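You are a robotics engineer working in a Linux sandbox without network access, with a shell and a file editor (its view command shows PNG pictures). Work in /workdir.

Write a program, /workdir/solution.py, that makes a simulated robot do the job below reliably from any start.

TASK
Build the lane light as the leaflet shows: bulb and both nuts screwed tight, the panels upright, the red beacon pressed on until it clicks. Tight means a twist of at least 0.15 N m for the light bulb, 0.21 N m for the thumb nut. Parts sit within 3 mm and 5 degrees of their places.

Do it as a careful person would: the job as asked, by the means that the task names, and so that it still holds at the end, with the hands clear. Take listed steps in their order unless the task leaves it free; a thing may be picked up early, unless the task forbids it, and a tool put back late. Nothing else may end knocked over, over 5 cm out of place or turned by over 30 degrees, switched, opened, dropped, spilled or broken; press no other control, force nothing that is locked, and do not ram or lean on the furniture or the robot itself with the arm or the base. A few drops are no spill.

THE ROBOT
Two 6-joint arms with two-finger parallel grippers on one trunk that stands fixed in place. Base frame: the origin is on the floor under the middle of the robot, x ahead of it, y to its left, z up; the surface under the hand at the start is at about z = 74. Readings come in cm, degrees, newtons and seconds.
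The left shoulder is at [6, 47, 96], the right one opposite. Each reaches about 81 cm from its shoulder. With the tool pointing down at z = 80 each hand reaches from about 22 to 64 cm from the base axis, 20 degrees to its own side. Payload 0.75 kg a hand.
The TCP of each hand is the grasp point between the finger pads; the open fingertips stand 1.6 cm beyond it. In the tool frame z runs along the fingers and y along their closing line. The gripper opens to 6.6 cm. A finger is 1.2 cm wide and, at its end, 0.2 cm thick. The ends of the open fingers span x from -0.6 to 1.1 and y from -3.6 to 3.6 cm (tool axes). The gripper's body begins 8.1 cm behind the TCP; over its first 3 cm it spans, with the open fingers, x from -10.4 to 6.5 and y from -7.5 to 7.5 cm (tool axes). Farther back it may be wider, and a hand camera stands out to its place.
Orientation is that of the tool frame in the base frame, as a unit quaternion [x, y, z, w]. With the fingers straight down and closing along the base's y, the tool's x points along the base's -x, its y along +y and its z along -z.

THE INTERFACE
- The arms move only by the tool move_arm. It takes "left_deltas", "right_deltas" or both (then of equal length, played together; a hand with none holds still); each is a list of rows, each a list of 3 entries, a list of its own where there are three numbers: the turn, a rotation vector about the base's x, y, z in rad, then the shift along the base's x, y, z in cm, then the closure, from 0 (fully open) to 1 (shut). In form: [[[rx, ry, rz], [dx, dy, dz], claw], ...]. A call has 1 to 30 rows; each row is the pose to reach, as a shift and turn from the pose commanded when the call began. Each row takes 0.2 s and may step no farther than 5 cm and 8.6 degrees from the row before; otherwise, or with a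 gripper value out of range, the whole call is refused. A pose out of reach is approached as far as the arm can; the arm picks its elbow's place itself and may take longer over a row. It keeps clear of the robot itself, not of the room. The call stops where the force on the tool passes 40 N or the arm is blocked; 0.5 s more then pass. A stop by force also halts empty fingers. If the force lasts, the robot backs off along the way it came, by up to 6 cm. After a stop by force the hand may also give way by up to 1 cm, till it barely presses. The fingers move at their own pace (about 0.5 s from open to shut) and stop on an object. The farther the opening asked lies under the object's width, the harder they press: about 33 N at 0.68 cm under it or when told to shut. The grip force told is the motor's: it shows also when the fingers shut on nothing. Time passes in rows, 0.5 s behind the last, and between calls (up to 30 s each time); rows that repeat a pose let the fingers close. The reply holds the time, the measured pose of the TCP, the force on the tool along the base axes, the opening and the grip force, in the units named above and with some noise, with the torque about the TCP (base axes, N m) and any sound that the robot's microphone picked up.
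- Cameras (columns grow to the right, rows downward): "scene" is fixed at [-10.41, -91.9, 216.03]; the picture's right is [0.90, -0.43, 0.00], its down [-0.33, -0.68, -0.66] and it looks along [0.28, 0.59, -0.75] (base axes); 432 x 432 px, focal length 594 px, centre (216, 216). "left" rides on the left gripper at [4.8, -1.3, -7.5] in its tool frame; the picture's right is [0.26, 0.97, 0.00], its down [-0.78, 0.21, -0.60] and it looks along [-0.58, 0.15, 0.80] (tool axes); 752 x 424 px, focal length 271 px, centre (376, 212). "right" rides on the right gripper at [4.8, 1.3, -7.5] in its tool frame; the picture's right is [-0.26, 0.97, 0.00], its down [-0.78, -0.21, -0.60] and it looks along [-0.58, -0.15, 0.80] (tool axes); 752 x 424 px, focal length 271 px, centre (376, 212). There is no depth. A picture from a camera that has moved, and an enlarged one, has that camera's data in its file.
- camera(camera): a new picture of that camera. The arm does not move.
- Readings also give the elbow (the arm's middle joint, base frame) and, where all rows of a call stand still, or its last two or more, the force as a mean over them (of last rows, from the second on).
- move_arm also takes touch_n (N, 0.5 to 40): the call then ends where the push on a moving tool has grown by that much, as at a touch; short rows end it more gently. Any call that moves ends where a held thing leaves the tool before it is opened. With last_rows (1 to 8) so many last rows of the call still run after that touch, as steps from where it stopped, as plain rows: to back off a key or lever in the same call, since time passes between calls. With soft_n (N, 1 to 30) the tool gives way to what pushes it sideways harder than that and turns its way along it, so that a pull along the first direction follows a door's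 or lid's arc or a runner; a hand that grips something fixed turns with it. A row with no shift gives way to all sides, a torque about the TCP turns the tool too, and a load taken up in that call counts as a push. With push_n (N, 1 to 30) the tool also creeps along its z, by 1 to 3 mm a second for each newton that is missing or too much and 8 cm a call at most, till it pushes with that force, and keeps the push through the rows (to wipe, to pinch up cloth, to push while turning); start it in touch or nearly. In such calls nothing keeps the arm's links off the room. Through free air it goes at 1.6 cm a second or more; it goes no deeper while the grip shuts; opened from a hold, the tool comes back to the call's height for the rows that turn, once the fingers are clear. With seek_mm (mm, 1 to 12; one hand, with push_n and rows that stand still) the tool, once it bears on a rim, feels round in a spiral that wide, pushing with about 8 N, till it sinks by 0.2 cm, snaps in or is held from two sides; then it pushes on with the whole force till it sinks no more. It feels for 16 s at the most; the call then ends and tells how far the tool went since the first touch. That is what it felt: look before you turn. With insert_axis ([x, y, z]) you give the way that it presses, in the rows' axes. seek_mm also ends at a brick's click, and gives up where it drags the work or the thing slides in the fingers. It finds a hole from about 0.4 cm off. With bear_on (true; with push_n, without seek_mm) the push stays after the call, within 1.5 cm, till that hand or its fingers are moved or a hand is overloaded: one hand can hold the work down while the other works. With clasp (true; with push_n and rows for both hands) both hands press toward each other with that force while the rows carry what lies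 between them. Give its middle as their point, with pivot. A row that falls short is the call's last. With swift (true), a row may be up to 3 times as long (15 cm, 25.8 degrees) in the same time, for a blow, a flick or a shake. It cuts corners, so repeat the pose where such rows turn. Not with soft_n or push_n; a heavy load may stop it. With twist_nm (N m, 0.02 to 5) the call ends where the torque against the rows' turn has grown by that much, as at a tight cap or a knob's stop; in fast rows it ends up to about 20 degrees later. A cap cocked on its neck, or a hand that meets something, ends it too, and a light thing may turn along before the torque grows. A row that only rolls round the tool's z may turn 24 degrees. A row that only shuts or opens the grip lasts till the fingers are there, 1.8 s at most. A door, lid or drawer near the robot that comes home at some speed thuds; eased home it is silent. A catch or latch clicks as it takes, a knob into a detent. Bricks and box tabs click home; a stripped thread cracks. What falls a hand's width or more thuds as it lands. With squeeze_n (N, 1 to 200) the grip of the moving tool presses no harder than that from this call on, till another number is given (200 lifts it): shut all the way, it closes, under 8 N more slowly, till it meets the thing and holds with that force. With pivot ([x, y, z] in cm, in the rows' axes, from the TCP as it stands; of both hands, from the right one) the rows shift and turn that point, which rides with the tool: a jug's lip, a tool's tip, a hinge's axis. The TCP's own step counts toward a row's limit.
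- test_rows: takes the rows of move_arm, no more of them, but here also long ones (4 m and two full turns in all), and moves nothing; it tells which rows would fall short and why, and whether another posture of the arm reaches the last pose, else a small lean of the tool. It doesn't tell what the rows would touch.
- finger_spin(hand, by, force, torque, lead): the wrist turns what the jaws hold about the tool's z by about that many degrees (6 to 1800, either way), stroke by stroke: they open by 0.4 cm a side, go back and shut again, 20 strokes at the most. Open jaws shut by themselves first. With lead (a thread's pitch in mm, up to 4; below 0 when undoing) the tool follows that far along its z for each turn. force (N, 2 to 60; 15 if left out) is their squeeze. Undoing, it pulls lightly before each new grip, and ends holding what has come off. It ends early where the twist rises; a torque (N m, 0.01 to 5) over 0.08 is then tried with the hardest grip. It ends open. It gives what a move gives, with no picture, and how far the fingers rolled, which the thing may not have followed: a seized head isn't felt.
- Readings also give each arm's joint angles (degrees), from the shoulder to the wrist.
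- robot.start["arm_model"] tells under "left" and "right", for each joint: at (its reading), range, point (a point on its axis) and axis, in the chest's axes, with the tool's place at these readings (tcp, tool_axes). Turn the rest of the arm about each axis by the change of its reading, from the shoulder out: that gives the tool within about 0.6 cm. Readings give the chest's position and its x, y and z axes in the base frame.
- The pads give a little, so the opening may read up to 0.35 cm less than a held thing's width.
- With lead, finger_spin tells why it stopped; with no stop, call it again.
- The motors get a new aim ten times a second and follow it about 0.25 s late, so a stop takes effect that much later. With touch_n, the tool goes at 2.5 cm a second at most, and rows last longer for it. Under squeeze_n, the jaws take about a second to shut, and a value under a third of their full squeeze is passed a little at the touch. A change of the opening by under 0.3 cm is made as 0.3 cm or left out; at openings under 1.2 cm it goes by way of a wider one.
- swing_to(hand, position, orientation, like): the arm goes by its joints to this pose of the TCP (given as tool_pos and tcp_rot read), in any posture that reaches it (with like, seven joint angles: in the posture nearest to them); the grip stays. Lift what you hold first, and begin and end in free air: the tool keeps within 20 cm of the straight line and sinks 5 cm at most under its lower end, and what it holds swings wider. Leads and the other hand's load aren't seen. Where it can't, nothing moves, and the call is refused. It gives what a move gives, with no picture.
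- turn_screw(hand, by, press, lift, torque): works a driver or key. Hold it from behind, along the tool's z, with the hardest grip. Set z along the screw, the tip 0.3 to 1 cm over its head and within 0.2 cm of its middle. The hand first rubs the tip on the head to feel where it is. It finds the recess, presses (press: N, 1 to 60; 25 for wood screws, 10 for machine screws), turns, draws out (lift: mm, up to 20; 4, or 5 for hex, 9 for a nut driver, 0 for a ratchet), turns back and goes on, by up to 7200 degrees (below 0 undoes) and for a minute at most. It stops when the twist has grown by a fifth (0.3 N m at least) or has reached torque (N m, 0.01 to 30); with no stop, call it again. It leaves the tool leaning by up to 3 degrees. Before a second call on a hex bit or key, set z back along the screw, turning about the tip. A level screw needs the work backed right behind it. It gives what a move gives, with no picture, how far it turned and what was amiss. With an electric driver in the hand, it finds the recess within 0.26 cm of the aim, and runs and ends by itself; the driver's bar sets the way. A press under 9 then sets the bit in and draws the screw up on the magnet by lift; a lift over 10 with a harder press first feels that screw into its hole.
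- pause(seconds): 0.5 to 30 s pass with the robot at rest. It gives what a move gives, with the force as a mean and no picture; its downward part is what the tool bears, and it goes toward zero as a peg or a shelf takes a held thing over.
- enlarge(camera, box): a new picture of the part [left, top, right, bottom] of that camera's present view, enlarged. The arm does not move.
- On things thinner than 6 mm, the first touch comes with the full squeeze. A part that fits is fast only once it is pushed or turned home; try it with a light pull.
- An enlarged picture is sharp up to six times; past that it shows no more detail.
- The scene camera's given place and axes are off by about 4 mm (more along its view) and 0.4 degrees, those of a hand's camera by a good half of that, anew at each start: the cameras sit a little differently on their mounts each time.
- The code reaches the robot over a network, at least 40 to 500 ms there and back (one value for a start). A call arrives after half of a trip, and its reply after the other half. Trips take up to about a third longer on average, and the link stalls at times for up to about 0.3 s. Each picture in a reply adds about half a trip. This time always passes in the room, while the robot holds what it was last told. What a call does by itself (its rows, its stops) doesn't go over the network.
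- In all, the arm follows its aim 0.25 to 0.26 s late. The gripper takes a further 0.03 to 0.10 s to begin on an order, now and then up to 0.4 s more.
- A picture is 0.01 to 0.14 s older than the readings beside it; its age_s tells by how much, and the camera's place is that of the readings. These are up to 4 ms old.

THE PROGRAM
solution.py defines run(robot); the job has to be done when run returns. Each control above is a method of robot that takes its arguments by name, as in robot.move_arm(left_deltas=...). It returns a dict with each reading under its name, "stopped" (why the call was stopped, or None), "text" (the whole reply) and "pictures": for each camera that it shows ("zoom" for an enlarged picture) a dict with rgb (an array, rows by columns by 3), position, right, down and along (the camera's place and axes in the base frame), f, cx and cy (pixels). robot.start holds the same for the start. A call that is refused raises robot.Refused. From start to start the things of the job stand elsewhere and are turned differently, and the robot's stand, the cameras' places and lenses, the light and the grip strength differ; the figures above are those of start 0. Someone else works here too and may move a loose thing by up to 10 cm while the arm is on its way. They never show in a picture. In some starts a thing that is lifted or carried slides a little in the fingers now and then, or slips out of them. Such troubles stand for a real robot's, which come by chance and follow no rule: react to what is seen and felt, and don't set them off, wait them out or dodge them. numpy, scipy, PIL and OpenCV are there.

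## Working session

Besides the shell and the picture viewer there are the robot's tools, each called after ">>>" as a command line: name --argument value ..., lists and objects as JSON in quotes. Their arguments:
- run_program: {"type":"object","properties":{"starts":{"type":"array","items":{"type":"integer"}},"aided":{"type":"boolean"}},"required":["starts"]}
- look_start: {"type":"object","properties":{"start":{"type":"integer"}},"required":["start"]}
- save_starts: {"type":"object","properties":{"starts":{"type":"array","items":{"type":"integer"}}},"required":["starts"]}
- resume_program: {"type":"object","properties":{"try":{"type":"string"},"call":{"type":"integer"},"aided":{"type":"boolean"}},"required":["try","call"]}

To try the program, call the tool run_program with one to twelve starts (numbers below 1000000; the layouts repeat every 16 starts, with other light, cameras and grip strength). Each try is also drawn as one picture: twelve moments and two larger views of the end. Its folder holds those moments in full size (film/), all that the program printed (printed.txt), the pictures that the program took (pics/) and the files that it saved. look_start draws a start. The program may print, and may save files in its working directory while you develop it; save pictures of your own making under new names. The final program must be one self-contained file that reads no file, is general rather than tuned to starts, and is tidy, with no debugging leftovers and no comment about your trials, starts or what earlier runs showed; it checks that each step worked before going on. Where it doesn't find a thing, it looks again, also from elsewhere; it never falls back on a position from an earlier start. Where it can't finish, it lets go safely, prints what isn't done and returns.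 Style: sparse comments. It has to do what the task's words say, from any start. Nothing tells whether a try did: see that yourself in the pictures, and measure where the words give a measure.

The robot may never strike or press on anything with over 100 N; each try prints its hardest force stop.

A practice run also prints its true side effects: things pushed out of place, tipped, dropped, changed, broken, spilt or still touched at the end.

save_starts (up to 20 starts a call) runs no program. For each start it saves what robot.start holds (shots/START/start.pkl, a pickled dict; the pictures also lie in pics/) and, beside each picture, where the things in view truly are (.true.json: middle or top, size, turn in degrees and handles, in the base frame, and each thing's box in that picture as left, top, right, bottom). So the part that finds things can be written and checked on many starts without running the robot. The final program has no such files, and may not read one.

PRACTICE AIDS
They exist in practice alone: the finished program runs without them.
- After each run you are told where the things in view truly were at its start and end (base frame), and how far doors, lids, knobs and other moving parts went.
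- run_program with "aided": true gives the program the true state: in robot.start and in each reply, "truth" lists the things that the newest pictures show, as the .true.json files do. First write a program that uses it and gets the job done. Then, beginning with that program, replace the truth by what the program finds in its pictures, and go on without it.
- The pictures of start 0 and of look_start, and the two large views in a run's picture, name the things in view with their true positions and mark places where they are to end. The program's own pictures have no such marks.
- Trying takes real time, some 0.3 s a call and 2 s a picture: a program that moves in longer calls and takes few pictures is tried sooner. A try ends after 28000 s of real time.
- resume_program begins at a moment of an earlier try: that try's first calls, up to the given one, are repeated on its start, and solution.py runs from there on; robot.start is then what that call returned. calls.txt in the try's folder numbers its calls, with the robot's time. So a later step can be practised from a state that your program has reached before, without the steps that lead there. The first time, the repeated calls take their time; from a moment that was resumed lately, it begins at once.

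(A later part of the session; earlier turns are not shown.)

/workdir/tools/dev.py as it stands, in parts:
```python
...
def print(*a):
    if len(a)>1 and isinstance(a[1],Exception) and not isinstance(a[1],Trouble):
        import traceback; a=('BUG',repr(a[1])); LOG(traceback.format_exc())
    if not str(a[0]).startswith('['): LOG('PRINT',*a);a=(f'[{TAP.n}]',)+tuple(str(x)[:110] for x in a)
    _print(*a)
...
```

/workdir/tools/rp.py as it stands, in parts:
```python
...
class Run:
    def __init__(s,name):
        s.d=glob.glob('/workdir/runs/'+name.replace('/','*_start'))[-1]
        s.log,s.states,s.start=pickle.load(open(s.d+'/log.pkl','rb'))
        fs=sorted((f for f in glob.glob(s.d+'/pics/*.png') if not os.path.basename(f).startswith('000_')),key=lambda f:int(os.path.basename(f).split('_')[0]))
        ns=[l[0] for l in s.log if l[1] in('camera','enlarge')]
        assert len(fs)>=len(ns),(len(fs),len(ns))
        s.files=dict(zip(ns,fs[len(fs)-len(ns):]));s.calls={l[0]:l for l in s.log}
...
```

>>> run_program --starts '[103,104,105,106,107,108,109,110,111,112,114,115]'

```text
start 103: the program ran to its end; ended at 1773 s after 844 calls; force stops 0; side effects: none; picture: runs/048_start103/film.png
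truly, at the start (base frame, cm): side panel middle [36.1, 50.4, 79.9], turned -113.0 degrees; number panel middle [44.4, 46.9, 79.9], turned -113.0 degrees; side panel middle [40.3, 48.7, 79.9], turned -113.0 degrees; number panel middle [48.6, 45.2, 79.9], turned -113.0 degrees; lamp roof middle [51.2, -0.7, 75.2], turned 16.0 degrees; light bulb middle [52.3, 24.3, 75.9], turned -123.0 degrees; thumb nut middle [29.7, 28.8, 74.7], turned 26.0 degrees; thumb nut middle [38.9, -25.5, 74.7], turned 83.0 degrees; red beacon middle [50.0, -14.6, 76.4], turned -86.0 degrees; panel rack middle [42.6, 47.7, 75.0], turned -113.0 degrees; five dollar bundle middle [42.5, -71.1, 77.8], turned 0.0 degrees; twenty dollar bundle middle [42.5, -74.9, 77.8], turned 0.0 degrees; one dollar bundle middle [42.5, -78.7, 77.8], turned 0.0 degrees; leaflet middle [69.9, 34.7, 87.3], turned -84.0 degrees; ten dollar bundle middle [42.5, -82.5, 77.8], turned 0.0 degrees
truly, at the end (base frame, cm): number panel middle [35.6, 24.0, 82.4], turned 90.0 degrees; side panel middle [41.0, 15.7, 82.5], turned 180.0 degrees; lamp roof middle [41.0, 24.1, 89.2], turned 90.0 degrees; thumb nut middle [46.5, 15.5, 89.3], turned -9.0 degrees; thumb nut middle [35.5, 32.5, 89.3], turned 136.0 degrees; red beacon middle [41.0, 24.1, 91.1], turned -12.0 degrees; panel rack middle [42.6, 47.7, 75.0], turned -113.0 degrees
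setback: the thumb nut slipped out of the fingers
setback: the thumb nut slipped out of the fingers
The lane light is built.

start 104: the program ran to its end; ended at 1621 s after 864 calls; force stops 0; side effects: none; picture: runs/048_start104/film.png
truly, at the start (base frame, cm): side panel middle [35.8, 38.6, 79.9], turned -105.0 degrees; number panel middle [44.5, 36.2, 79.9], turned -105.0 degrees; side panel middle [40.1, 37.4, 79.9], turned -105.0 degrees; number panel middle [48.8, 35.0, 79.9], turned -105.0 degrees; lamp roof middle [51.5, -14.2, 75.2], turned 88.0 degrees; light bulb middle [38.8, -14.9, 75.9], turned -104.0 degrees; thumb nut middle [35.8, -24.3, 74.7], turned -47.0 degrees; thumb nut middle [32.3, 0.6, 74.7], turned -73.0 degrees; red beacon middle [34.0, -38.6, 76.4], turned -52.0 degrees; bulb holder middle [28.0, -10.0, 75.0], turned -90.0 degrees; panel rack middle [42.5, 36.7, 75.0], turned -105.0 degrees; leaflet middle [72.6, 7.0, 87.3], turned -89.0 degrees
truly, at the end (base frame, cm): side panel middle [41.0, 0.7, 82.4], turned 0.0 degrees; side panel middle [41.0, 17.2, 82.4], turned 180.0 degrees; number panel middle [35.8, 8.9, 82.4], turned 90.0 degrees; lamp roof middle [41.1, 9.1, 89.2], turned 90.0 degrees; thumb nut middle [46.5, 0.5, 89.3], turned 40.0 degrees; thumb nut middle [35.5, 17.5, 89.3], turned -75.0 degrees; red beacon middle [41.1, 9.1, 91.1], turned 84.0 degrees; panel rack middle [42.5, 36.7, 75.0], turned -105.0 degrees; bulb holder middle [28.0, -10.0, 75.0], turned -90.0 degrees
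The lane light is built.

start 105: the program ran to its end; ended at 1934 s after 945 calls; force stops 0; side effects: none; picture: runs/048_start105/film.png
truly, at the start (base frame, cm): side panel middle [43.6, 42.3, 79.9], turned -121.0 degrees; number panel middle [51.3, 37.7, 79.9], turned -121.0 degrees; side panel middle [47.4, 40.0, 79.9], turned -121.0 degrees; number panel middle [55.2, 35.4, 79.9], turned -121.0 degrees; lamp roof middle [53.7, -11.8, 75.2], turned -72.0 degrees; light bulb middle [31.4, -12.4, 75.9], turned -95.0 degrees; thumb nut middle [32.5, -22.8, 74.7], turned -52.0 degrees; thumb nut middle [34.4, 12.1, 74.7], turned -28.0 degrees; red beacon middle [40.0, -19.5, 76.4], turned 97.0 degrees; bulb holder middle [38.0, -5.0, 75.0], turned -90.0 degrees; panel rack middle [49.6, 38.7, 75.0], turned -121.0 degrees
truly, at the end (base frame, cm): side panel middle [51.0, 5.7, 82.4], turned 0.0 degrees; number panel middle [45.6, 14.0, 82.4], turned 90.0 degrees; lamp roof middle [51.0, 14.1, 89.2], turned -90.0 degrees; thumb nut middle [45.5, 22.5, 89.3], turned -37.0 degrees; thumb nut middle [56.5, 5.5, 89.3], turned 108.0 degrees; red beacon middle [51.0, 14.1, 91.1], turned -143.0 degrees; panel rack middle [49.6, 38.7, 75.0], turned -121.0 degrees
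The lane light is built.

start 106: the program ran to its end; ended at 1721 s after 1015 calls; force stops 0; side effects: none; picture: runs/048_start106/film.png
truly, at the start (base frame, cm): side panel middle [48.7, 34.4, 79.9], turned -97.0 degrees; number panel middle [57.7, 33.4, 79.9], turned -97.0 degrees; side panel middle [53.2, 33.9, 79.9], turned -97.0 degrees; number panel middle [62.1, 32.9, 79.9], turned -97.0 degrees; lamp roof middle [52.7, -10.2, 75.2], turned -80.0 degrees; light bulb middle [37.8, -19.7, 75.9], turned -178.0 degrees; thumb nut middle [37.4, 7.3, 74.7], turned 4.0 degrees; thumb nut middle [24.9, -8.6, 74.7], turned -74.0 degrees; red beacon middle [56.7, -29.4, 76.4], turned -31.0 degrees; bulb holder middle [33.0, -5.0, 75.0], turned -90.0 degrees; panel rack middle [55.7, 33.6, 75.0], turned -97.0 degrees
truly, at the end (base frame, cm): side panel middle [46.1, 5.6, 82.4], turned 0.0 degrees; side panel middle [46.0, 22.3, 82.4], turned 0.0 degrees; number panel middle [40.6, 14.1, 82.4], turned -90.0 degrees; lamp roof middle [46.1, 14.1, 89.2], turned -90.0 degrees; thumb nut middle [40.5, 22.5, 89.3], turned 73.0 degrees; thumb nut middle [51.5, 5.5, 89.3], turned -3.0 degrees; red beacon middle [46.1, 14.1, 91.1], turned 17.0 degrees; panel rack middle [55.7, 33.6, 75.0], turned -97.0 degrees; bulb holder middle [33.0, -4.9, 75.0], turned -90.0 degrees
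The lane light is built.

start 107: the program ran to its end; ended at 1913 s after 924 calls; force stops 0; side effects: none; picture: runs/048_start107/film.png
truly, at the start (base frame, cm): side panel middle [42.7, 23.8, 79.9], turned -69.0 degrees; number panel middle [51.1, 27.0, 79.9], turned -69.0 degrees; side panel middle [46.9, 25.4, 79.9], turned -69.0 degrees; number panel middle [55.3, 28.6, 79.9], turned -69.0 degrees; lamp roof middle [59.5, -38.0, 75.2], turned -32.0 degrees; light bulb middle [35.7, -3.1, 75.9], turned 156.0 degrees; thumb nut middle [54.7, -17.2, 74.7], turned -29.0 degrees; thumb nut middle [32.0, -24.2, 74.7], turned 84.0 degrees; red beacon middle [39.7, -28.0, 76.4], turned 179.0 degrees; bulb holder middle [38.0, -20.0, 75.0], turned -90.0 degrees; panel rack middle [49.2, 26.3, 75.0], turned -69.0 degrees
truly, at the end (base frame, cm): side panel middle [51.0, -9.3, 82.4], turned -180.0 degrees; side panel middle [51.0, 7.3, 82.4], turned 0.0 degrees; number panel middle [45.8, -1.1, 82.4], turned -90.0 degrees; lamp roof middle [51.1, -0.9, 89.2], turned 90.0 degrees; thumb nut middle [45.5, 7.5, 89.3], turned -62.0 degrees; thumb nut middle [56.5, -9.5, 89.3], turned 154.0 degrees; red beacon middle [51.1, -0.9, 91.1], turned 120.0 degrees; bulb holder middle [38.0, -20.0, 75.0], turned -90.0 degrees; panel rack middle [49.2, 26.3, 75.0], turned -69.0 degrees
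The lane light is built.

start 108: the program ran to its end; ended at 1589 s after 892 calls; force stops 0; side effects: none; picture: runs/048_start108/film.png
truly, at the start (base frame, cm): side panel middle [48.4, 36.9, 79.9], turned -90.0 degrees; number panel middle [57.4, 36.8, 79.9], turned -90.0 degrees; side panel middle [52.9, 36.8, 79.9], turned -90.0 degrees; number panel middle [61.9, 36.8, 79.9], turned -90.0 degrees; lamp roof middle [48.3, -7.0, 75.2], turned 179.0 degrees; light bulb middle [34.7, 6.1, 75.9], turned -178.0 degrees; thumb nut middle [36.8, 19.9, 74.7], turned -159.0 degrees; thumb nut middle [32.3, -16.9, 74.7], turned 21.0 degrees; red beacon middle [46.5, -29.0, 76.4], turned 130.0 degrees; bulb holder middle [33.0, -5.0, 75.0], turned -90.0 degrees; leaflet middle [74.5, 3.1, 87.3], turned -99.0 degrees
truly, at the end (base frame, cm): side panel middle [46.0, 5.6, 82.4], turned 0.0 degrees; side panel middle [46.1, 22.3, 82.4], turned 0.0 degrees; number panel middle [40.7, 13.9, 82.4], turned -90.0 degrees; lamp roof middle [45.9, 13.9, 89.2], turned 90.0 degrees; thumb nut middle [40.5, 22.5, 89.3], turned -108.0 degrees; thumb nut middle [51.5, 5.5, 89.3], turned -62.0 degrees; red beacon middle [45.9, 13.9, 91.1], turned -123.0 degrees; bulb holder middle [33.0, -5.0, 75.0], turned -90.0 degrees; panel rack middle [55.4, 36.8, 75.0], turned -90.0 degrees
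The lane light is built.

start 109: the program ran to its end; ended at 1670 s after 888 calls; force stops 0; side effects: none; picture: runs/048_start109/film.png
truly, at the start (base frame, cm): side panel middle [40.8, 25.1, 79.9], turned -73.0 degrees; number panel middle [49.4, 27.7, 79.9], turned -73.0 degrees; side panel middle [45.1, 26.4, 79.9], turned -73.0 degrees; number panel middle [53.7, 29.0, 79.9], turned -73.0 degrees; lamp roof middle [48.9, -20.3, 75.2], turned -78.0 degrees; light bulb middle [30.5, 9.1, 75.9], turned 146.0 degrees; thumb nut middle [23.9, -26.0, 74.7], turned 112.0 degrees; thumb nut middle [25.0, -33.3, 74.7], turned 106.0 degrees; red beacon middle [33.8, -30.7, 76.4], turned -69.0 degrees; bulb holder middle [28.0, -15.0, 75.0], turned -90.0 degrees; panel rack middle [47.5, 27.1, 75.0], turned -73.0 degrees
truly, at the end (base frame, cm): side panel middle [40.9, -4.2, 82.4], turned 0.0 degrees; number panel middle [35.7, 4.0, 82.4], turned -90.0 degrees; lamp roof middle [40.9, 4.0, 89.2], turned -90.0 degrees; thumb nut middle [35.5, 12.5, 89.3], turned -78.0 degrees; thumb nut middle [46.5, -4.5, 89.3], turned -109.0 degrees; red beacon middle [40.9, 4.0, 91.1], turned -128.0 degrees; panel rack middle [47.5, 27.1, 75.0], turned -73.0 degrees; bulb holder middle [28.0, -15.0, 75.0], turned -90.0 degrees; leaflet middle [71.6, 15.4, 87.3], turned -94.0 degrees
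setback: the number panel slipped out of the fingers
The lane light is built.

start 110: the program ran to its end; ended at 1895 s after 949 calls; force stops 0; side effects: none; picture: runs/048_start110/film.png
truly, at the start (base frame, cm): side panel middle [41.2, 35.4, 79.9], turned -78.0 degrees; number panel middle [50.0, 37.3, 79.9], turned -78.0 degrees; side panel middle [45.6, 36.3, 79.9], turned -78.0 degrees; number panel middle [54.4, 38.2, 79.9], turned -78.0 degrees; lamp roof middle [52.6, -11.6, 75.2], turned 49.0 degrees; light bulb middle [31.4, 30.1, 75.9], turned 82.0 degrees; thumb nut middle [34.0, -32.3, 74.7], turned -18.0 degrees; thumb nut middle [34.4, -21.7, 74.7], turned -87.0 degrees; red beacon middle [40.8, -33.0, 76.4], turned -116.0 degrees; bulb holder middle [33.0, -5.0, 75.0], turned -90.0 degrees; panel rack middle [48.0, 36.8, 75.0], turned -78.0 degrees
truly, at the end (base frame, cm): side panel middle [46.0, 5.6, 82.4], turned 0.0 degrees; number panel middle [40.6, 14.1, 82.4], turned -90.0 degrees; lamp roof middle [46.1, 13.9, 89.2], turned 90.0 degrees; thumb nut middle [51.5, 5.5, 89.3], turned 74.0 degrees; thumb nut middle [40.5, 22.5, 89.3], turned -67.0 degrees; red beacon middle [46.1, 13.9, 91.1], turned 19.0 degrees; panel rack middle [48.0, 36.9, 75.0], turned -78.0 degrees
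setback: the roof is not where it was
The lane light is built.

start 111: the program ran to its end; ended at 1756 s after 947 calls; force stops 0; side effects: none; picture: runs/048_start111/film.png
truly, at the start (base frame, cm): side panel middle [44.1, 38.8, 79.9], turned -61.0 degrees; number panel middle [52.0, 43.2, 79.9], turned -61.0 degrees; side panel middle [48.0, 41.0, 79.9], turned -61.0 degrees; number panel middle [55.9, 45.3, 79.9], turned -61.0 degrees; lamp roof middle [66.7, -16.5, 75.2], turned 83.0 degrees; light bulb middle [65.2, 10.4, 75.9], turned 26.0 degrees; thumb nut middle [46.0, 5.0, 74.7], turned -148.0 degrees; thumb nut middle [33.6, -30.2, 74.7], turned -79.0 degrees; red beacon middle [46.7, -21.2, 76.4], turned -143.0 degrees; bulb holder middle [38.0, 0.0, 75.0], turned -90.0 degrees; panel rack middle [50.2, 42.2, 75.0], turned -61.0 degrees
truly, at the end (base frame, cm): side panel middle [51.1, 10.6, 82.4], turned 0.0 degrees; number panel middle [45.7, 19.1, 82.4], turned -90.0 degrees; lamp roof middle [51.0, 19.0, 89.2], turned 90.0 degrees; thumb nut middle [45.5, 27.5, 89.3], turned 26.0 degrees; thumb nut middle [56.5, 10.5, 89.3], turned -50.0 degrees; red beacon middle [51.0, 19.0, 91.1], turned -97.0 degrees; panel rack middle [50.2, 42.2, 75.0], turned -61.0 degrees
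setback: the roof slipped out of the fingers
setback: the beacon is not where it was
The lane light is built.

start 112: the program ran to its end; ended at 1651 s after 826 calls; force stops 0; side effects: none; picture: runs/048_start112/film.png
truly, at the start (base frame, cm): side panel middle [34.2, 38.8, 79.9], turned -53.0 degrees; number panel middle [41.4, 44.1, 79.9], turned -53.0 degrees; side panel middle [37.8, 41.5, 79.9], turned -53.0 degrees; number panel middle [45.0, 46.8, 79.9], turned -53.0 degrees; lamp roof middle [56.2, -8.2, 75.2], turned 134.0 degrees; light bulb middle [58.8, 18.2, 75.9], turned -13.0 degrees; thumb nut middle [39.4, -7.3, 74.7], turned 132.0 degrees; thumb nut middle [32.7, 27.3, 74.7], turned 72.0 degrees; red beacon middle [47.1, -25.9, 76.4], turned 114.0 degrees; bulb holder middle [33.0, 0.0, 75.0], turned -90.0 degrees
truly, at the end (base frame, cm): side panel middle [46.1, 10.7, 82.4], turned 0.0 degrees; number panel middle [40.6, 19.0, 82.4], turned -90.0 degrees; lamp roof middle [46.0, 19.0, 89.2], turned 90.0 degrees; thumb nut middle [51.5, 10.5, 89.3], turned 143.0 degrees; thumb nut middle [40.5, 27.5, 89.3], turned -175.0 degrees; red beacon middle [46.0, 19.0, 91.1], turned 174.0 degrees; panel rack middle [39.8, 42.9, 75.0], turned -53.0 degrees; bulb holder middle [33.0, 0.0, 75.0], turned -90.0 degrees
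setback: the beacon is not where it was
The lane light is built.

start 114: the program ran to its end; ended at 2278 s after 1106 calls; force stops 0; side effects: none; picture: runs/048_start114/film.png
truly, at the start (base frame, cm): side panel middle [53.4, 29.4, 79.9], turned -55.0 degrees; number panel middle [60.8, 34.6, 79.9], turned -55.0 degrees; side panel middle [57.1, 32.0, 79.9], turned -55.0 degrees; number panel middle [64.5, 37.1, 79.9], turned -55.0 degrees; lamp roof middle [53.9, -19.7, 75.2], turned 178.0 degrees; light bulb middle [30.2, -3.7, 75.9], turned -150.0 degrees; thumb nut middle [38.4, 1.1, 74.7], turned -171.0 degrees; thumb nut middle [32.5, -20.1, 74.7], turned -26.0 degrees; red beacon middle [50.6, -36.3, 76.4], turned -171.0 degrees; bulb holder middle [38.0, -10.0, 75.0], turned -90.0 degrees; panel rack middle [59.1, 33.4, 75.0], turned -55.0 degrees
truly, at the end (base frame, cm): number panel middle [45.6, 8.9, 82.4], turned -90.0 degrees; side panel middle [51.1, 0.6, 82.4], turned 0.0 degrees; lamp roof middle [51.1, 9.0, 89.2], turned -90.0 degrees; thumb nut middle [45.5, 17.5, 89.3], turned -82.0 degrees; thumb nut middle [56.5, 0.5, 89.3], turned -106.0 degrees; red beacon middle [51.1, 9.0, 91.1], turned -66.0 degrees; panel rack middle [59.1, 33.4, 75.0], turned -55.0 degrees
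setback: the number panel has turned in the fingers
setback: the number panel is not where it was
The lane light is built.

start 115: the program ran to its end; ended at 1577 s after 807 calls; force stops 0; side effects: none; picture: runs/048_start115/film.png
truly, at the start (base frame, cm): side panel middle [46.9, 25.7, 79.9], turned -113.0 degrees; number panel middle [55.2, 22.2, 79.9], turned -113.0 degrees; side panel middle [51.1, 23.9, 79.9], turned -113.0 degrees; number panel middle [59.4, 20.4, 79.9], turned -113.0 degrees; lamp roof middle [65.7, -32.9, 75.2], turned 90.0 degrees; light bulb middle [31.5, 1.1, 75.9], turned -161.0 degrees; thumb nut middle [35.0, -12.4, 74.7], turned 23.0 degrees; thumb nut middle [51.7, -39.4, 74.7], turned 82.0 degrees; red beacon middle [35.6, -34.9, 76.4], turned 12.0 degrees; bulb holder middle [33.0, -25.0, 75.0], turned -90.0 degrees
truly, at the end (base frame, cm): side panel middle [46.1, -14.2, 82.4], turned 180.0 degrees; number panel middle [40.7, -6.0, 82.4], turned -90.0 degrees; lamp roof middle [46.1, -6.1, 89.2], turned 90.0 degrees; thumb nut middle [40.5, 2.5, 89.3], turned 46.0 degrees; thumb nut middle [51.5, -14.5, 89.3], turned 76.0 degrees; red beacon middle [46.1, -6.1, 91.1], turned -18.0 degrees; panel rack middle [53.4, 22.9, 75.0], turned -113.0 degrees; bulb holder middle [33.0, -25.0, 75.0], turned -90.0 degrees
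The lane light is built.
```

```bash
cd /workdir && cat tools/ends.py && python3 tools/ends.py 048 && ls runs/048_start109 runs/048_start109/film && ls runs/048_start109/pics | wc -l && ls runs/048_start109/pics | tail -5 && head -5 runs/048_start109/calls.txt
```

```text
import sys,glob,cv2,numpy as np
ims=[]
for d in sorted(glob.glob(f'/workdir/runs/{sys.argv[1]}_start*')):
    f=sorted(glob.glob(d+'/film/*.png')+glob.glob(d+'/film/*.jpg'))
    im=cv2.resize(cv2.imread(f[-1]),(432,432));cv2.putText(im,d.split('start')[-1],(5,25),0,.9,(0,255,255),2);ims.append(im)
while len(ims)%4: ims.append(0*ims[0])
cv2.imwrite('/tmp/m.png',np.vstack([np.hstack(ims[i:i+4]) for i in range(0,len(ims),4)]))
runs/048_start109:
calls.txt
film
film.png
pics
printed.txt
solution.py

runs/048_start109/film:
00_0s.png
01_39s.png
02_109s.png
03_188s.png
04_291s.png
05_430s.png
06_599s.png
07_739s.png
08_914s.png
09_1104s.png
10_1445s.png
11_1670s.png
652
939_zoom.png
940_zoom.json
940_zoom.png
941_zoom.json
941_zoom.png
1 1.6 s move_arm
2 1.8 s camera
3 3.5 s move_arm
4 3.6 s camera
5 10.8 s move_arm
```

View /tmp/m.png

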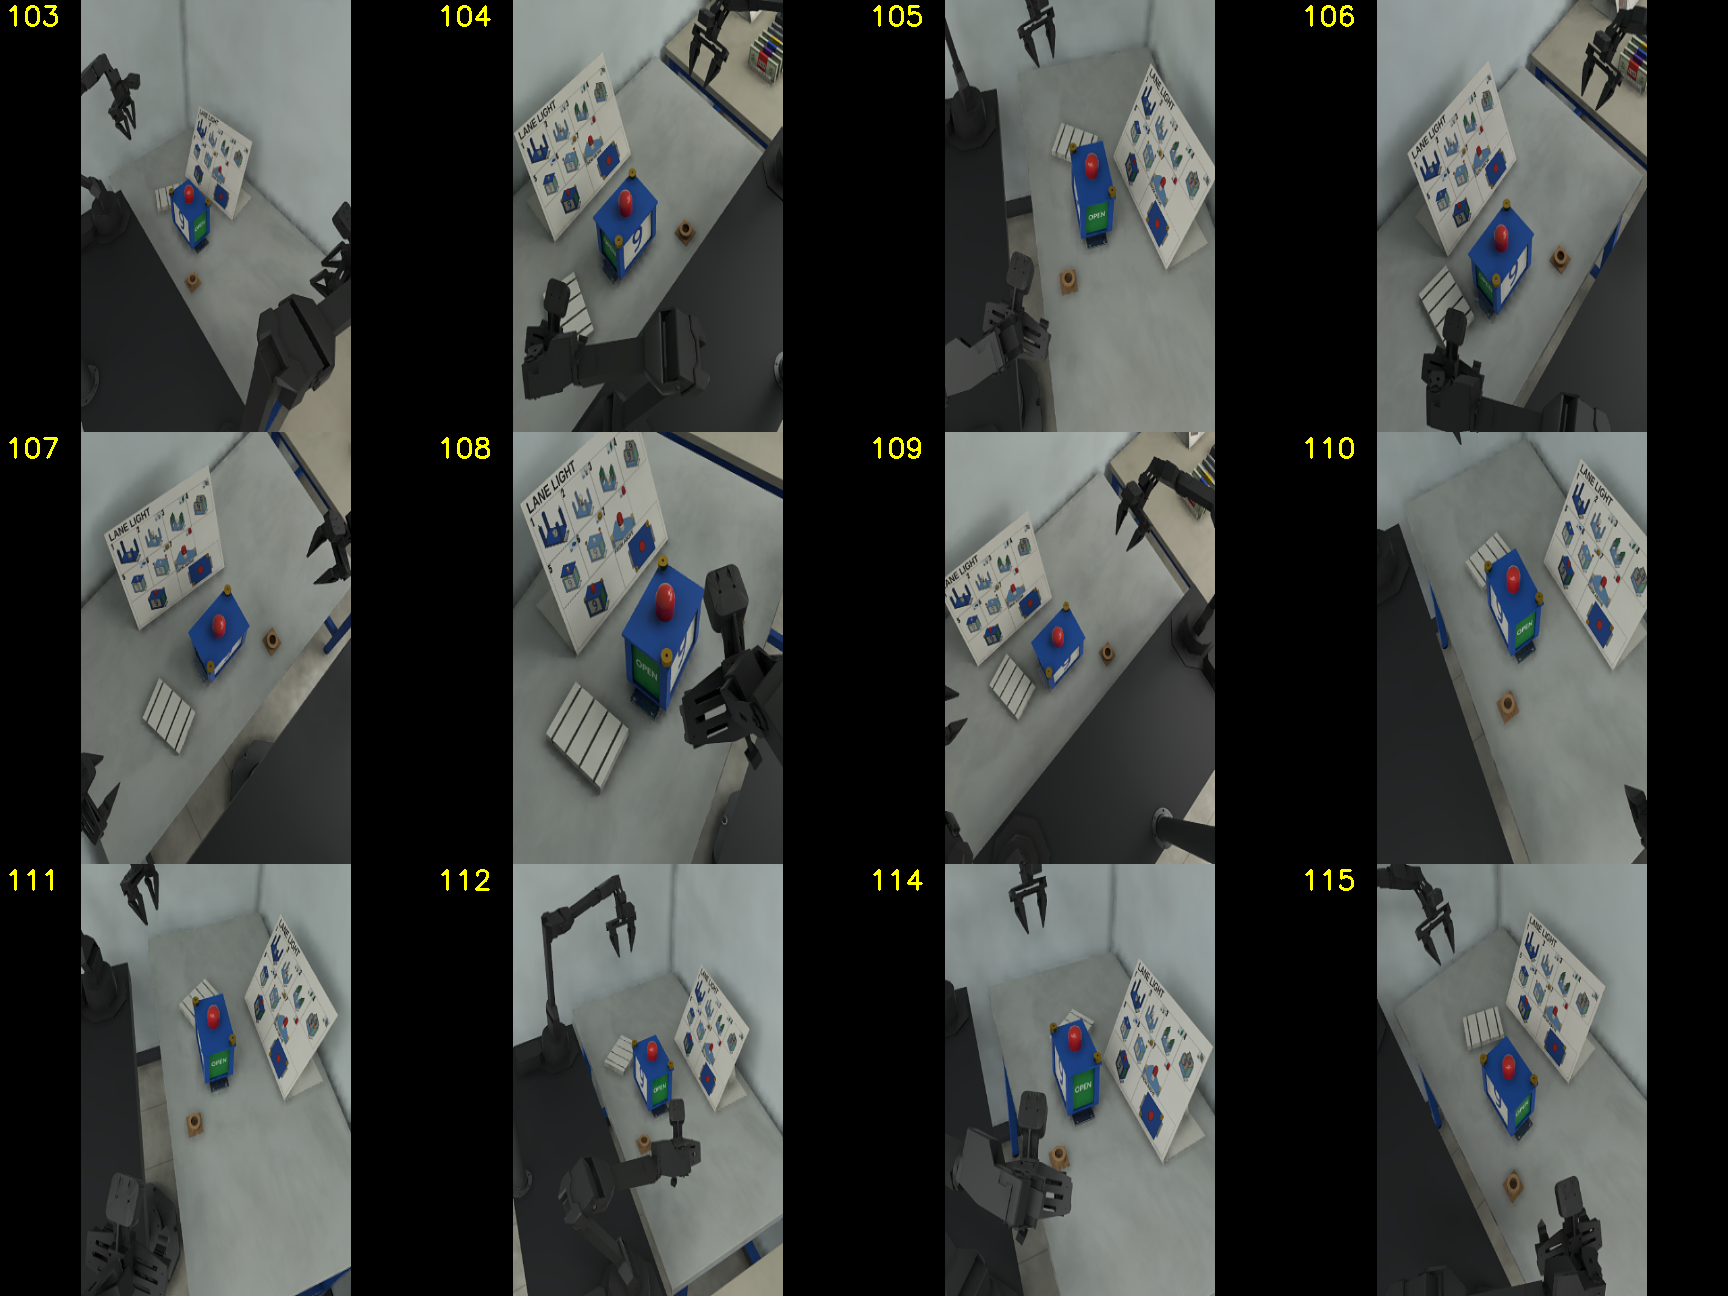

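```bash
cd /workdir && cat > /tmp/chk.py <<'E'
import sys,glob,json,cv2,numpy as np
rows=[]
for s in sys.argv[2:]:
    d=f'runs/{sys.argv[1]}_start{s}'
    fs=sorted(glob.glob(d+'/film/*.png'))[6:11]
    ims=[]
    for f in fs:
        im=cv2.imread(f); h,w=im.shape[:2]; im=im[:,(w-h)//2:(w+h)//2]
        im=cv2.resize(im,(400,400)); cv2.putText(im,s+' '+f.split('/')[-1][:-4],(5,25),0,.7,(0,255,255),2); ims.append(im)
    rows.append(np.hstack(ims))
cv2.imwrite('/tmp/m2.png',np.vstack(rows))
E
python3 /tmp/chk.py 048 109 114 103 111; cat runs/048_start109/pics/941_zoom.json; ls runs/048_start109/pics | sed -n '1,660p' | grep png | tr '\n' ' ' | cut -c1-1500
```

```text
{"position": [4.01, 21.48, 181.42], "right": [-0.6186, -0.7857, 0.0], "down": [-0.7299, 0.5747, -0.37], "along": [0.2907, -0.2289, -0.929], "f": 2241.3, "cx": 431.4, "cy": 287.4, "age_s": 0.09}000_left.png 000_right.png 000_scene.png 002_left.png 004_left.png 009_right.png 012_right.png 016_scene.png 017_zoom.png 018_zoom.png 019_zoom.png 020_zoom.png 021_zoom.png 022_zoom.png 023_zoom.png 024_zoom.png 026_zoom.png 028_left.png 029_zoom.png 032_right.png 033_zoom.png 034_scene.png 035_left.png 036_right.png 037_scene.png 040_zoom.png 042_zoom.png 045_right.png 051_right.png 054_right.png 058_zoom.png 059_right.png 061_zoom.png 062_zoom.png 064_right.png 065_zoom.png 066_zoom.png 070_right.png 071_zoom.png 072_zoom.png 080_right.png 081_zoom.png 082_zoom.png 086_right.png 087_zoom.png 088_zoom.png 093_zoom.png 094_zoom.png 095_zoom.png 102_left.png 103_zoom.png 105_left.png 106_zoom.png 119_left.png 120_zoom.png 133_left.png 134_zoom.png 146_left.png 147_zoom.png 154_left.png 155_zoom.png 163_zoom.png 164_zoom.png 165_zoom.png 166_scene.png 168_zoom.png 170_zoom.png 173_left.png 179_left.png 182_left.png 185_zoom.png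 186_left.png 187_zoom.png 188_zoom.png 190_left.png 191_zoom.png 192_zoom.png 197_left.png 198_zoom.png 199_zoom.png 204_left.png 205_zoom.png 206_zoom.png 218_zoom.png 219_zoom.png 220_zoom.png 221_scene.png 224_zoom.png 226_zoom.png 228_left.png 233_left.png 235_left.png 237_zoom.png 238_left.png 239_zoom.png 240_zoom.png 248_zoom.png 249_zoom.png 250_zoom.png 257_zoom.png 258_zoom.png 259_zoom.png 266_zoom.png 267_zoom.png 268_zoom.png 276_zoom.png 277_zoom.png 278_zoom.png 285_zoom.png 286_zoom.png 287_zoom.png 297_zoom.png 298_zoom.png 299_zoom.png
```

View /tmp/m2.png

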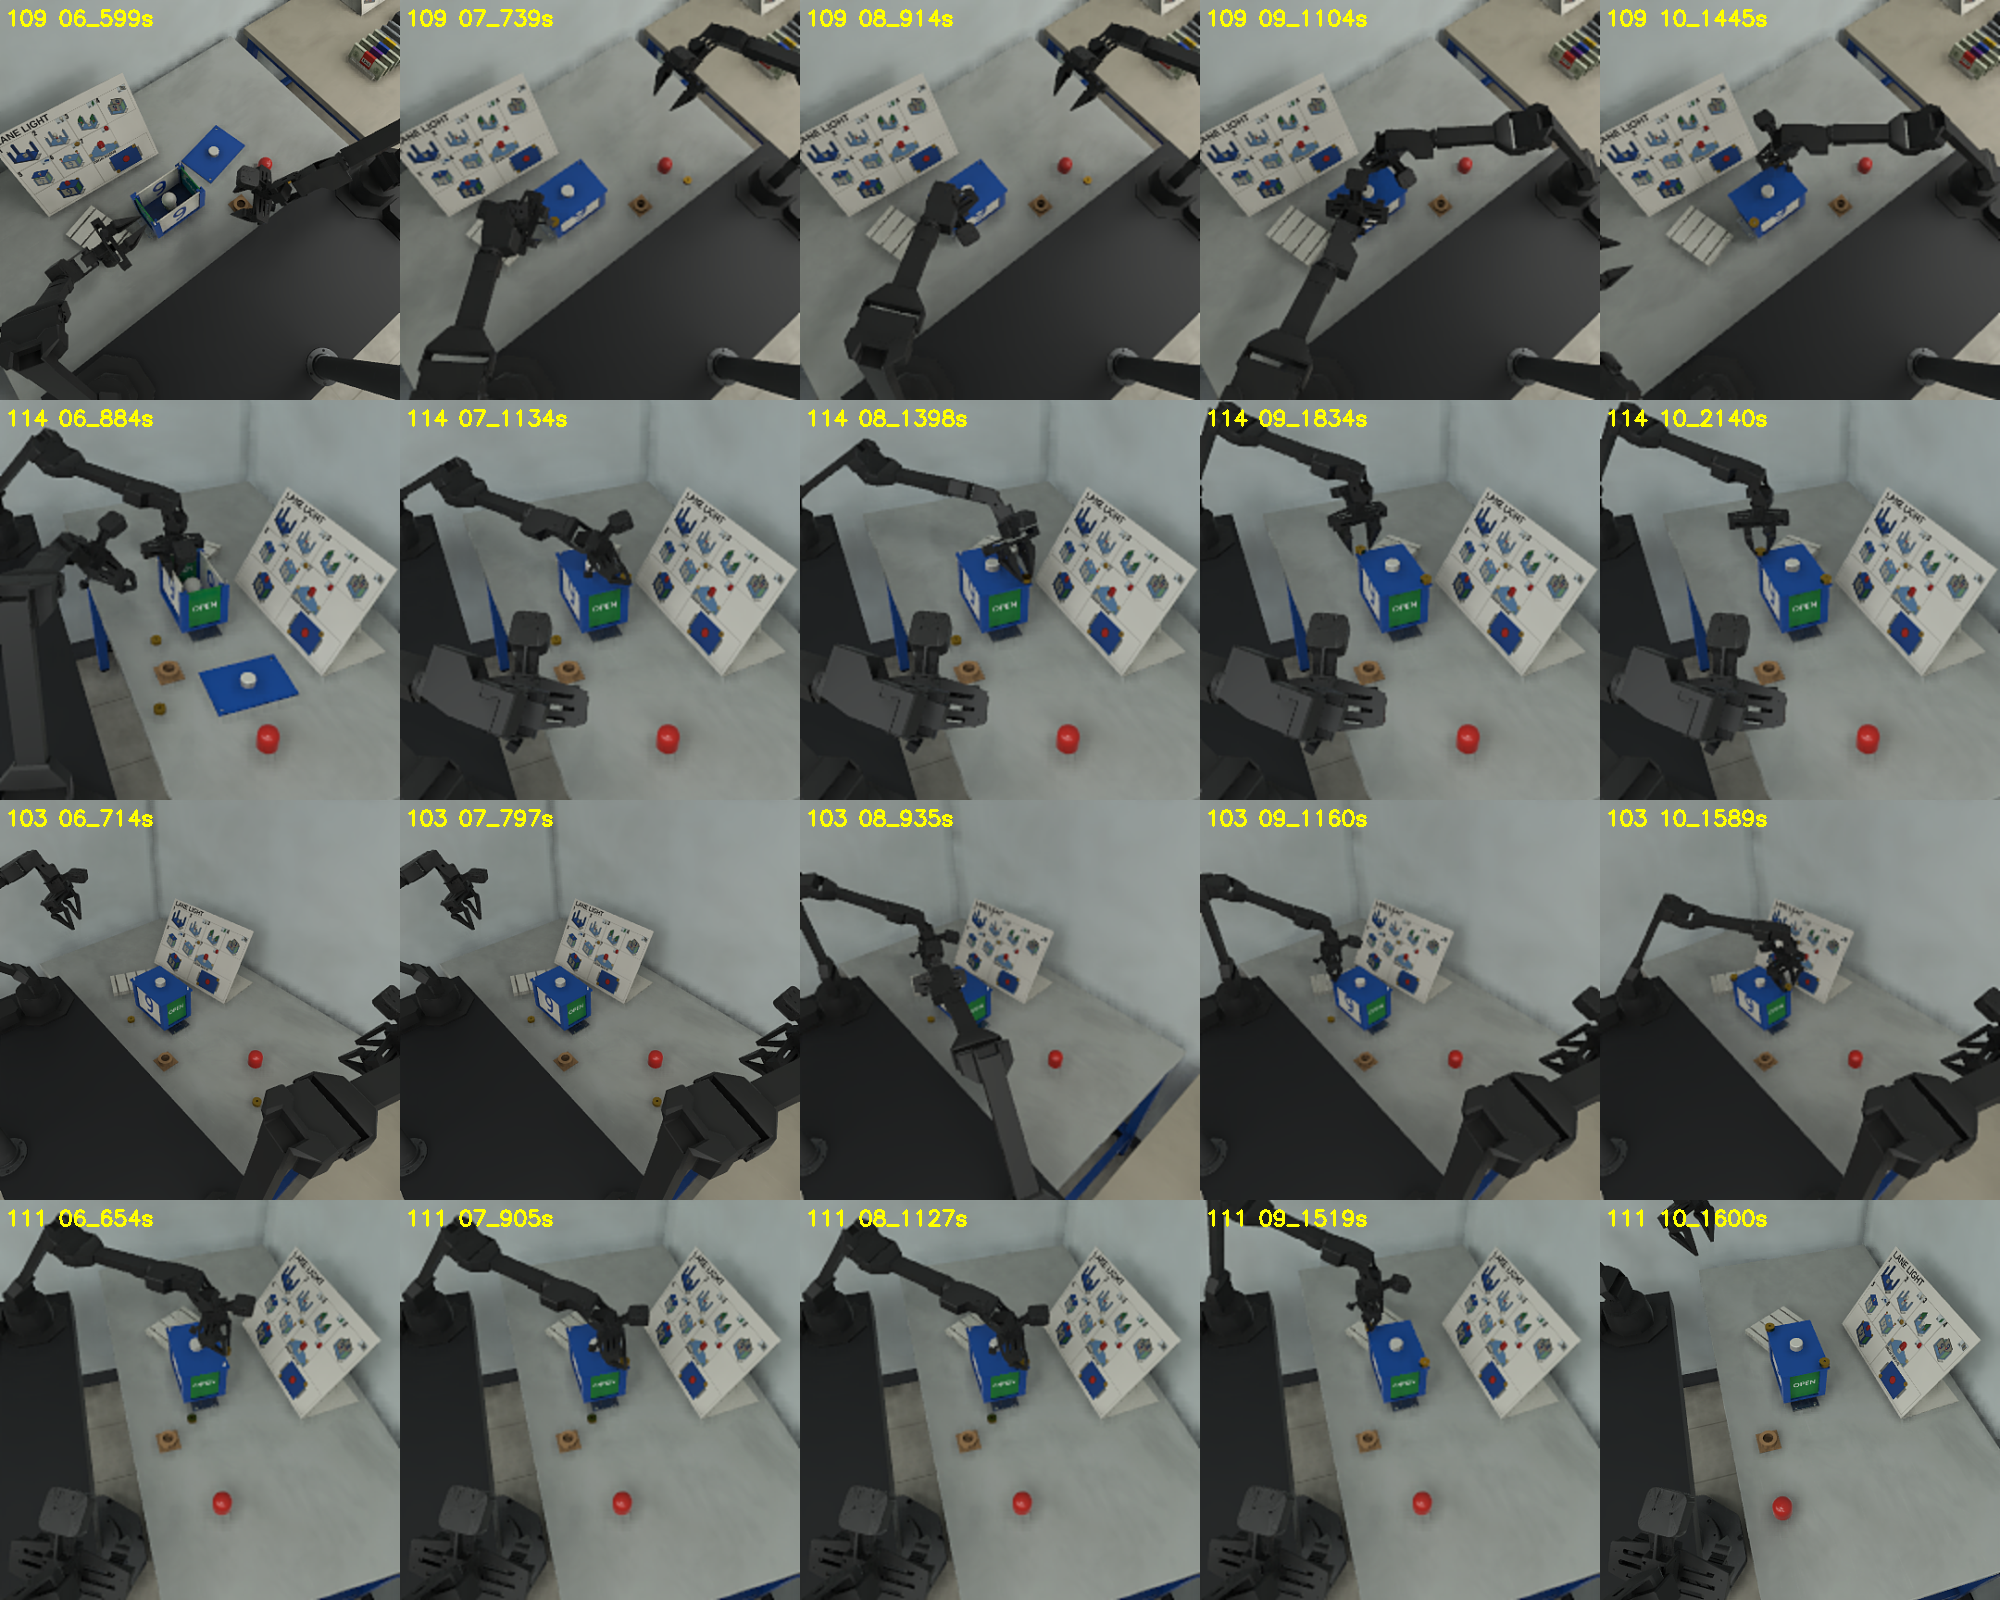

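```bash
cd /workdir && cat > /tmp/chk2.py <<'E'
import sys,glob,json,cv2,numpy as np
def sheet(s,t0,t1,n):
    d=f'runs/048_start{s}'
    T={int(l.split()[0]):float(l.split()[1]) for l in open(d+'/calls.txt') if l[0].isdigit()}
    cams=[k for k,l in zip(T,open(d+'/calls.txt')) if 'camera' in l or 'enlarge' in l]
    fs=sorted([f for f in glob.glob(d+'/pics/*.png') if not f.split('/')[-1].startswith('000')],key=lambda f:int(f.split('/')[-1].split('_')[0]))
    print(s,len(cams),len(fs))
    sel=[(T[k],f) for k,f in zip(cams,fs) if t0<=T[k]<=t1]
    sel=[sel[i] for i in np.linspace(0,len(sel)-1,n).astype(int)]
    ims=[]
    for t,f in sel:
        im=cv2.imread(f);h,w=im.shape[:2];k=min(400/w,300/h);im=cv2.resize(im,None,fx=k,fy=k)
        c=np.zeros((300,400,3),np.uint8);c[:im.shape[0],:im.shape[1]]=im[:300,:400]
        cv2.putText(c,f'{s} {t:.0f}s',(5,20),0,.6,(0,255,255),2);ims.append(c)
    return ims
ims=sheet(114,760,960,15)+sheet(103,900,1130,10)
cv2.imwrite('/tmp/m3.png',np.vstack([np.hstack(ims[i:i+5]) for i in range(0,len(ims),5)]))
E
python3 /tmp/chk2.py
```

```text
114 390 390
103 337 337
```

View /tmp/m3.png

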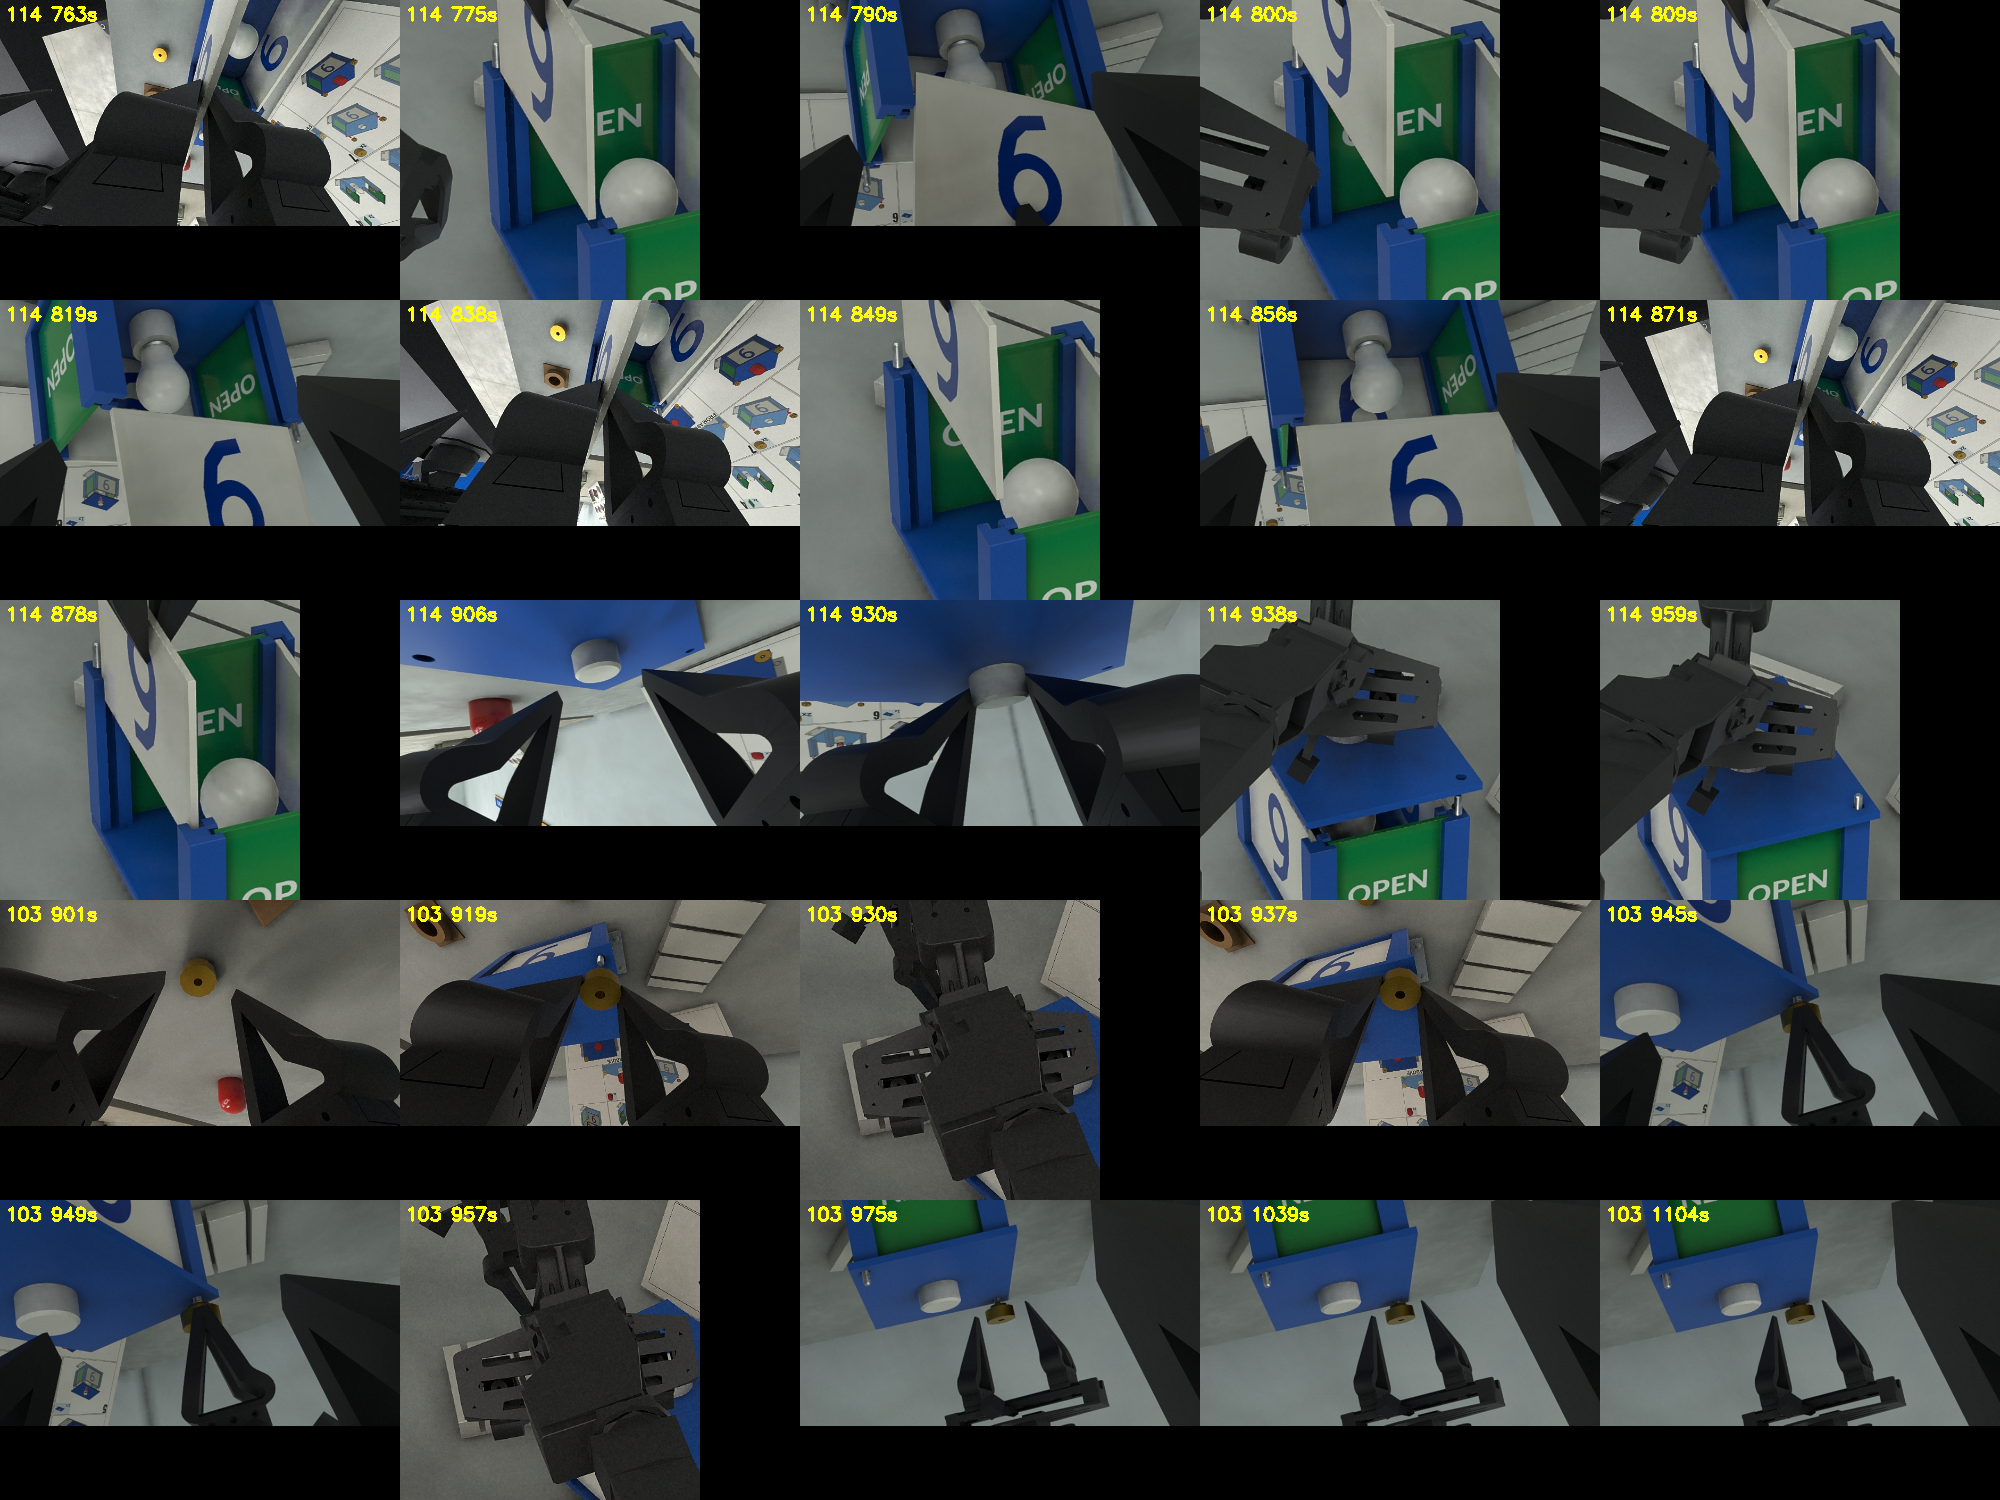

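```bash
cd /workdir && md5sum solution.py runs/048_start115/solution.py old/solution_clean_048.py && grep -H setback runs/048_start*/printed.txt
```

```text
9b922c74c828f6cb26375ea4fd6da7cd  solution.py
9b922c74c828f6cb26375ea4fd6da7cd  runs/048_start115/solution.py
9b922c74c828f6cb26375ea4fd6da7cd  old/solution_clean_048.py
runs/048_start103/printed.txt:setback: the thumb nut slipped out of the fingers
runs/048_start103/printed.txt:setback: the thumb nut slipped out of the fingers
runs/048_start109/printed.txt:setback: the number panel slipped out of the fingers
runs/048_start110/printed.txt:setback: the roof is not where it was
runs/048_start111/printed.txt:setback: the roof slipped out of the fingers
runs/048_start111/printed.txt:setback: the beacon is not where it was
runs/048_start112/printed.txt:setback: the beacon is not where it was
runs/048_start114/printed.txt:setback: the number panel has turned in the fingers
runs/048_start114/printed.txt:setback: the number panel is not where it was
```

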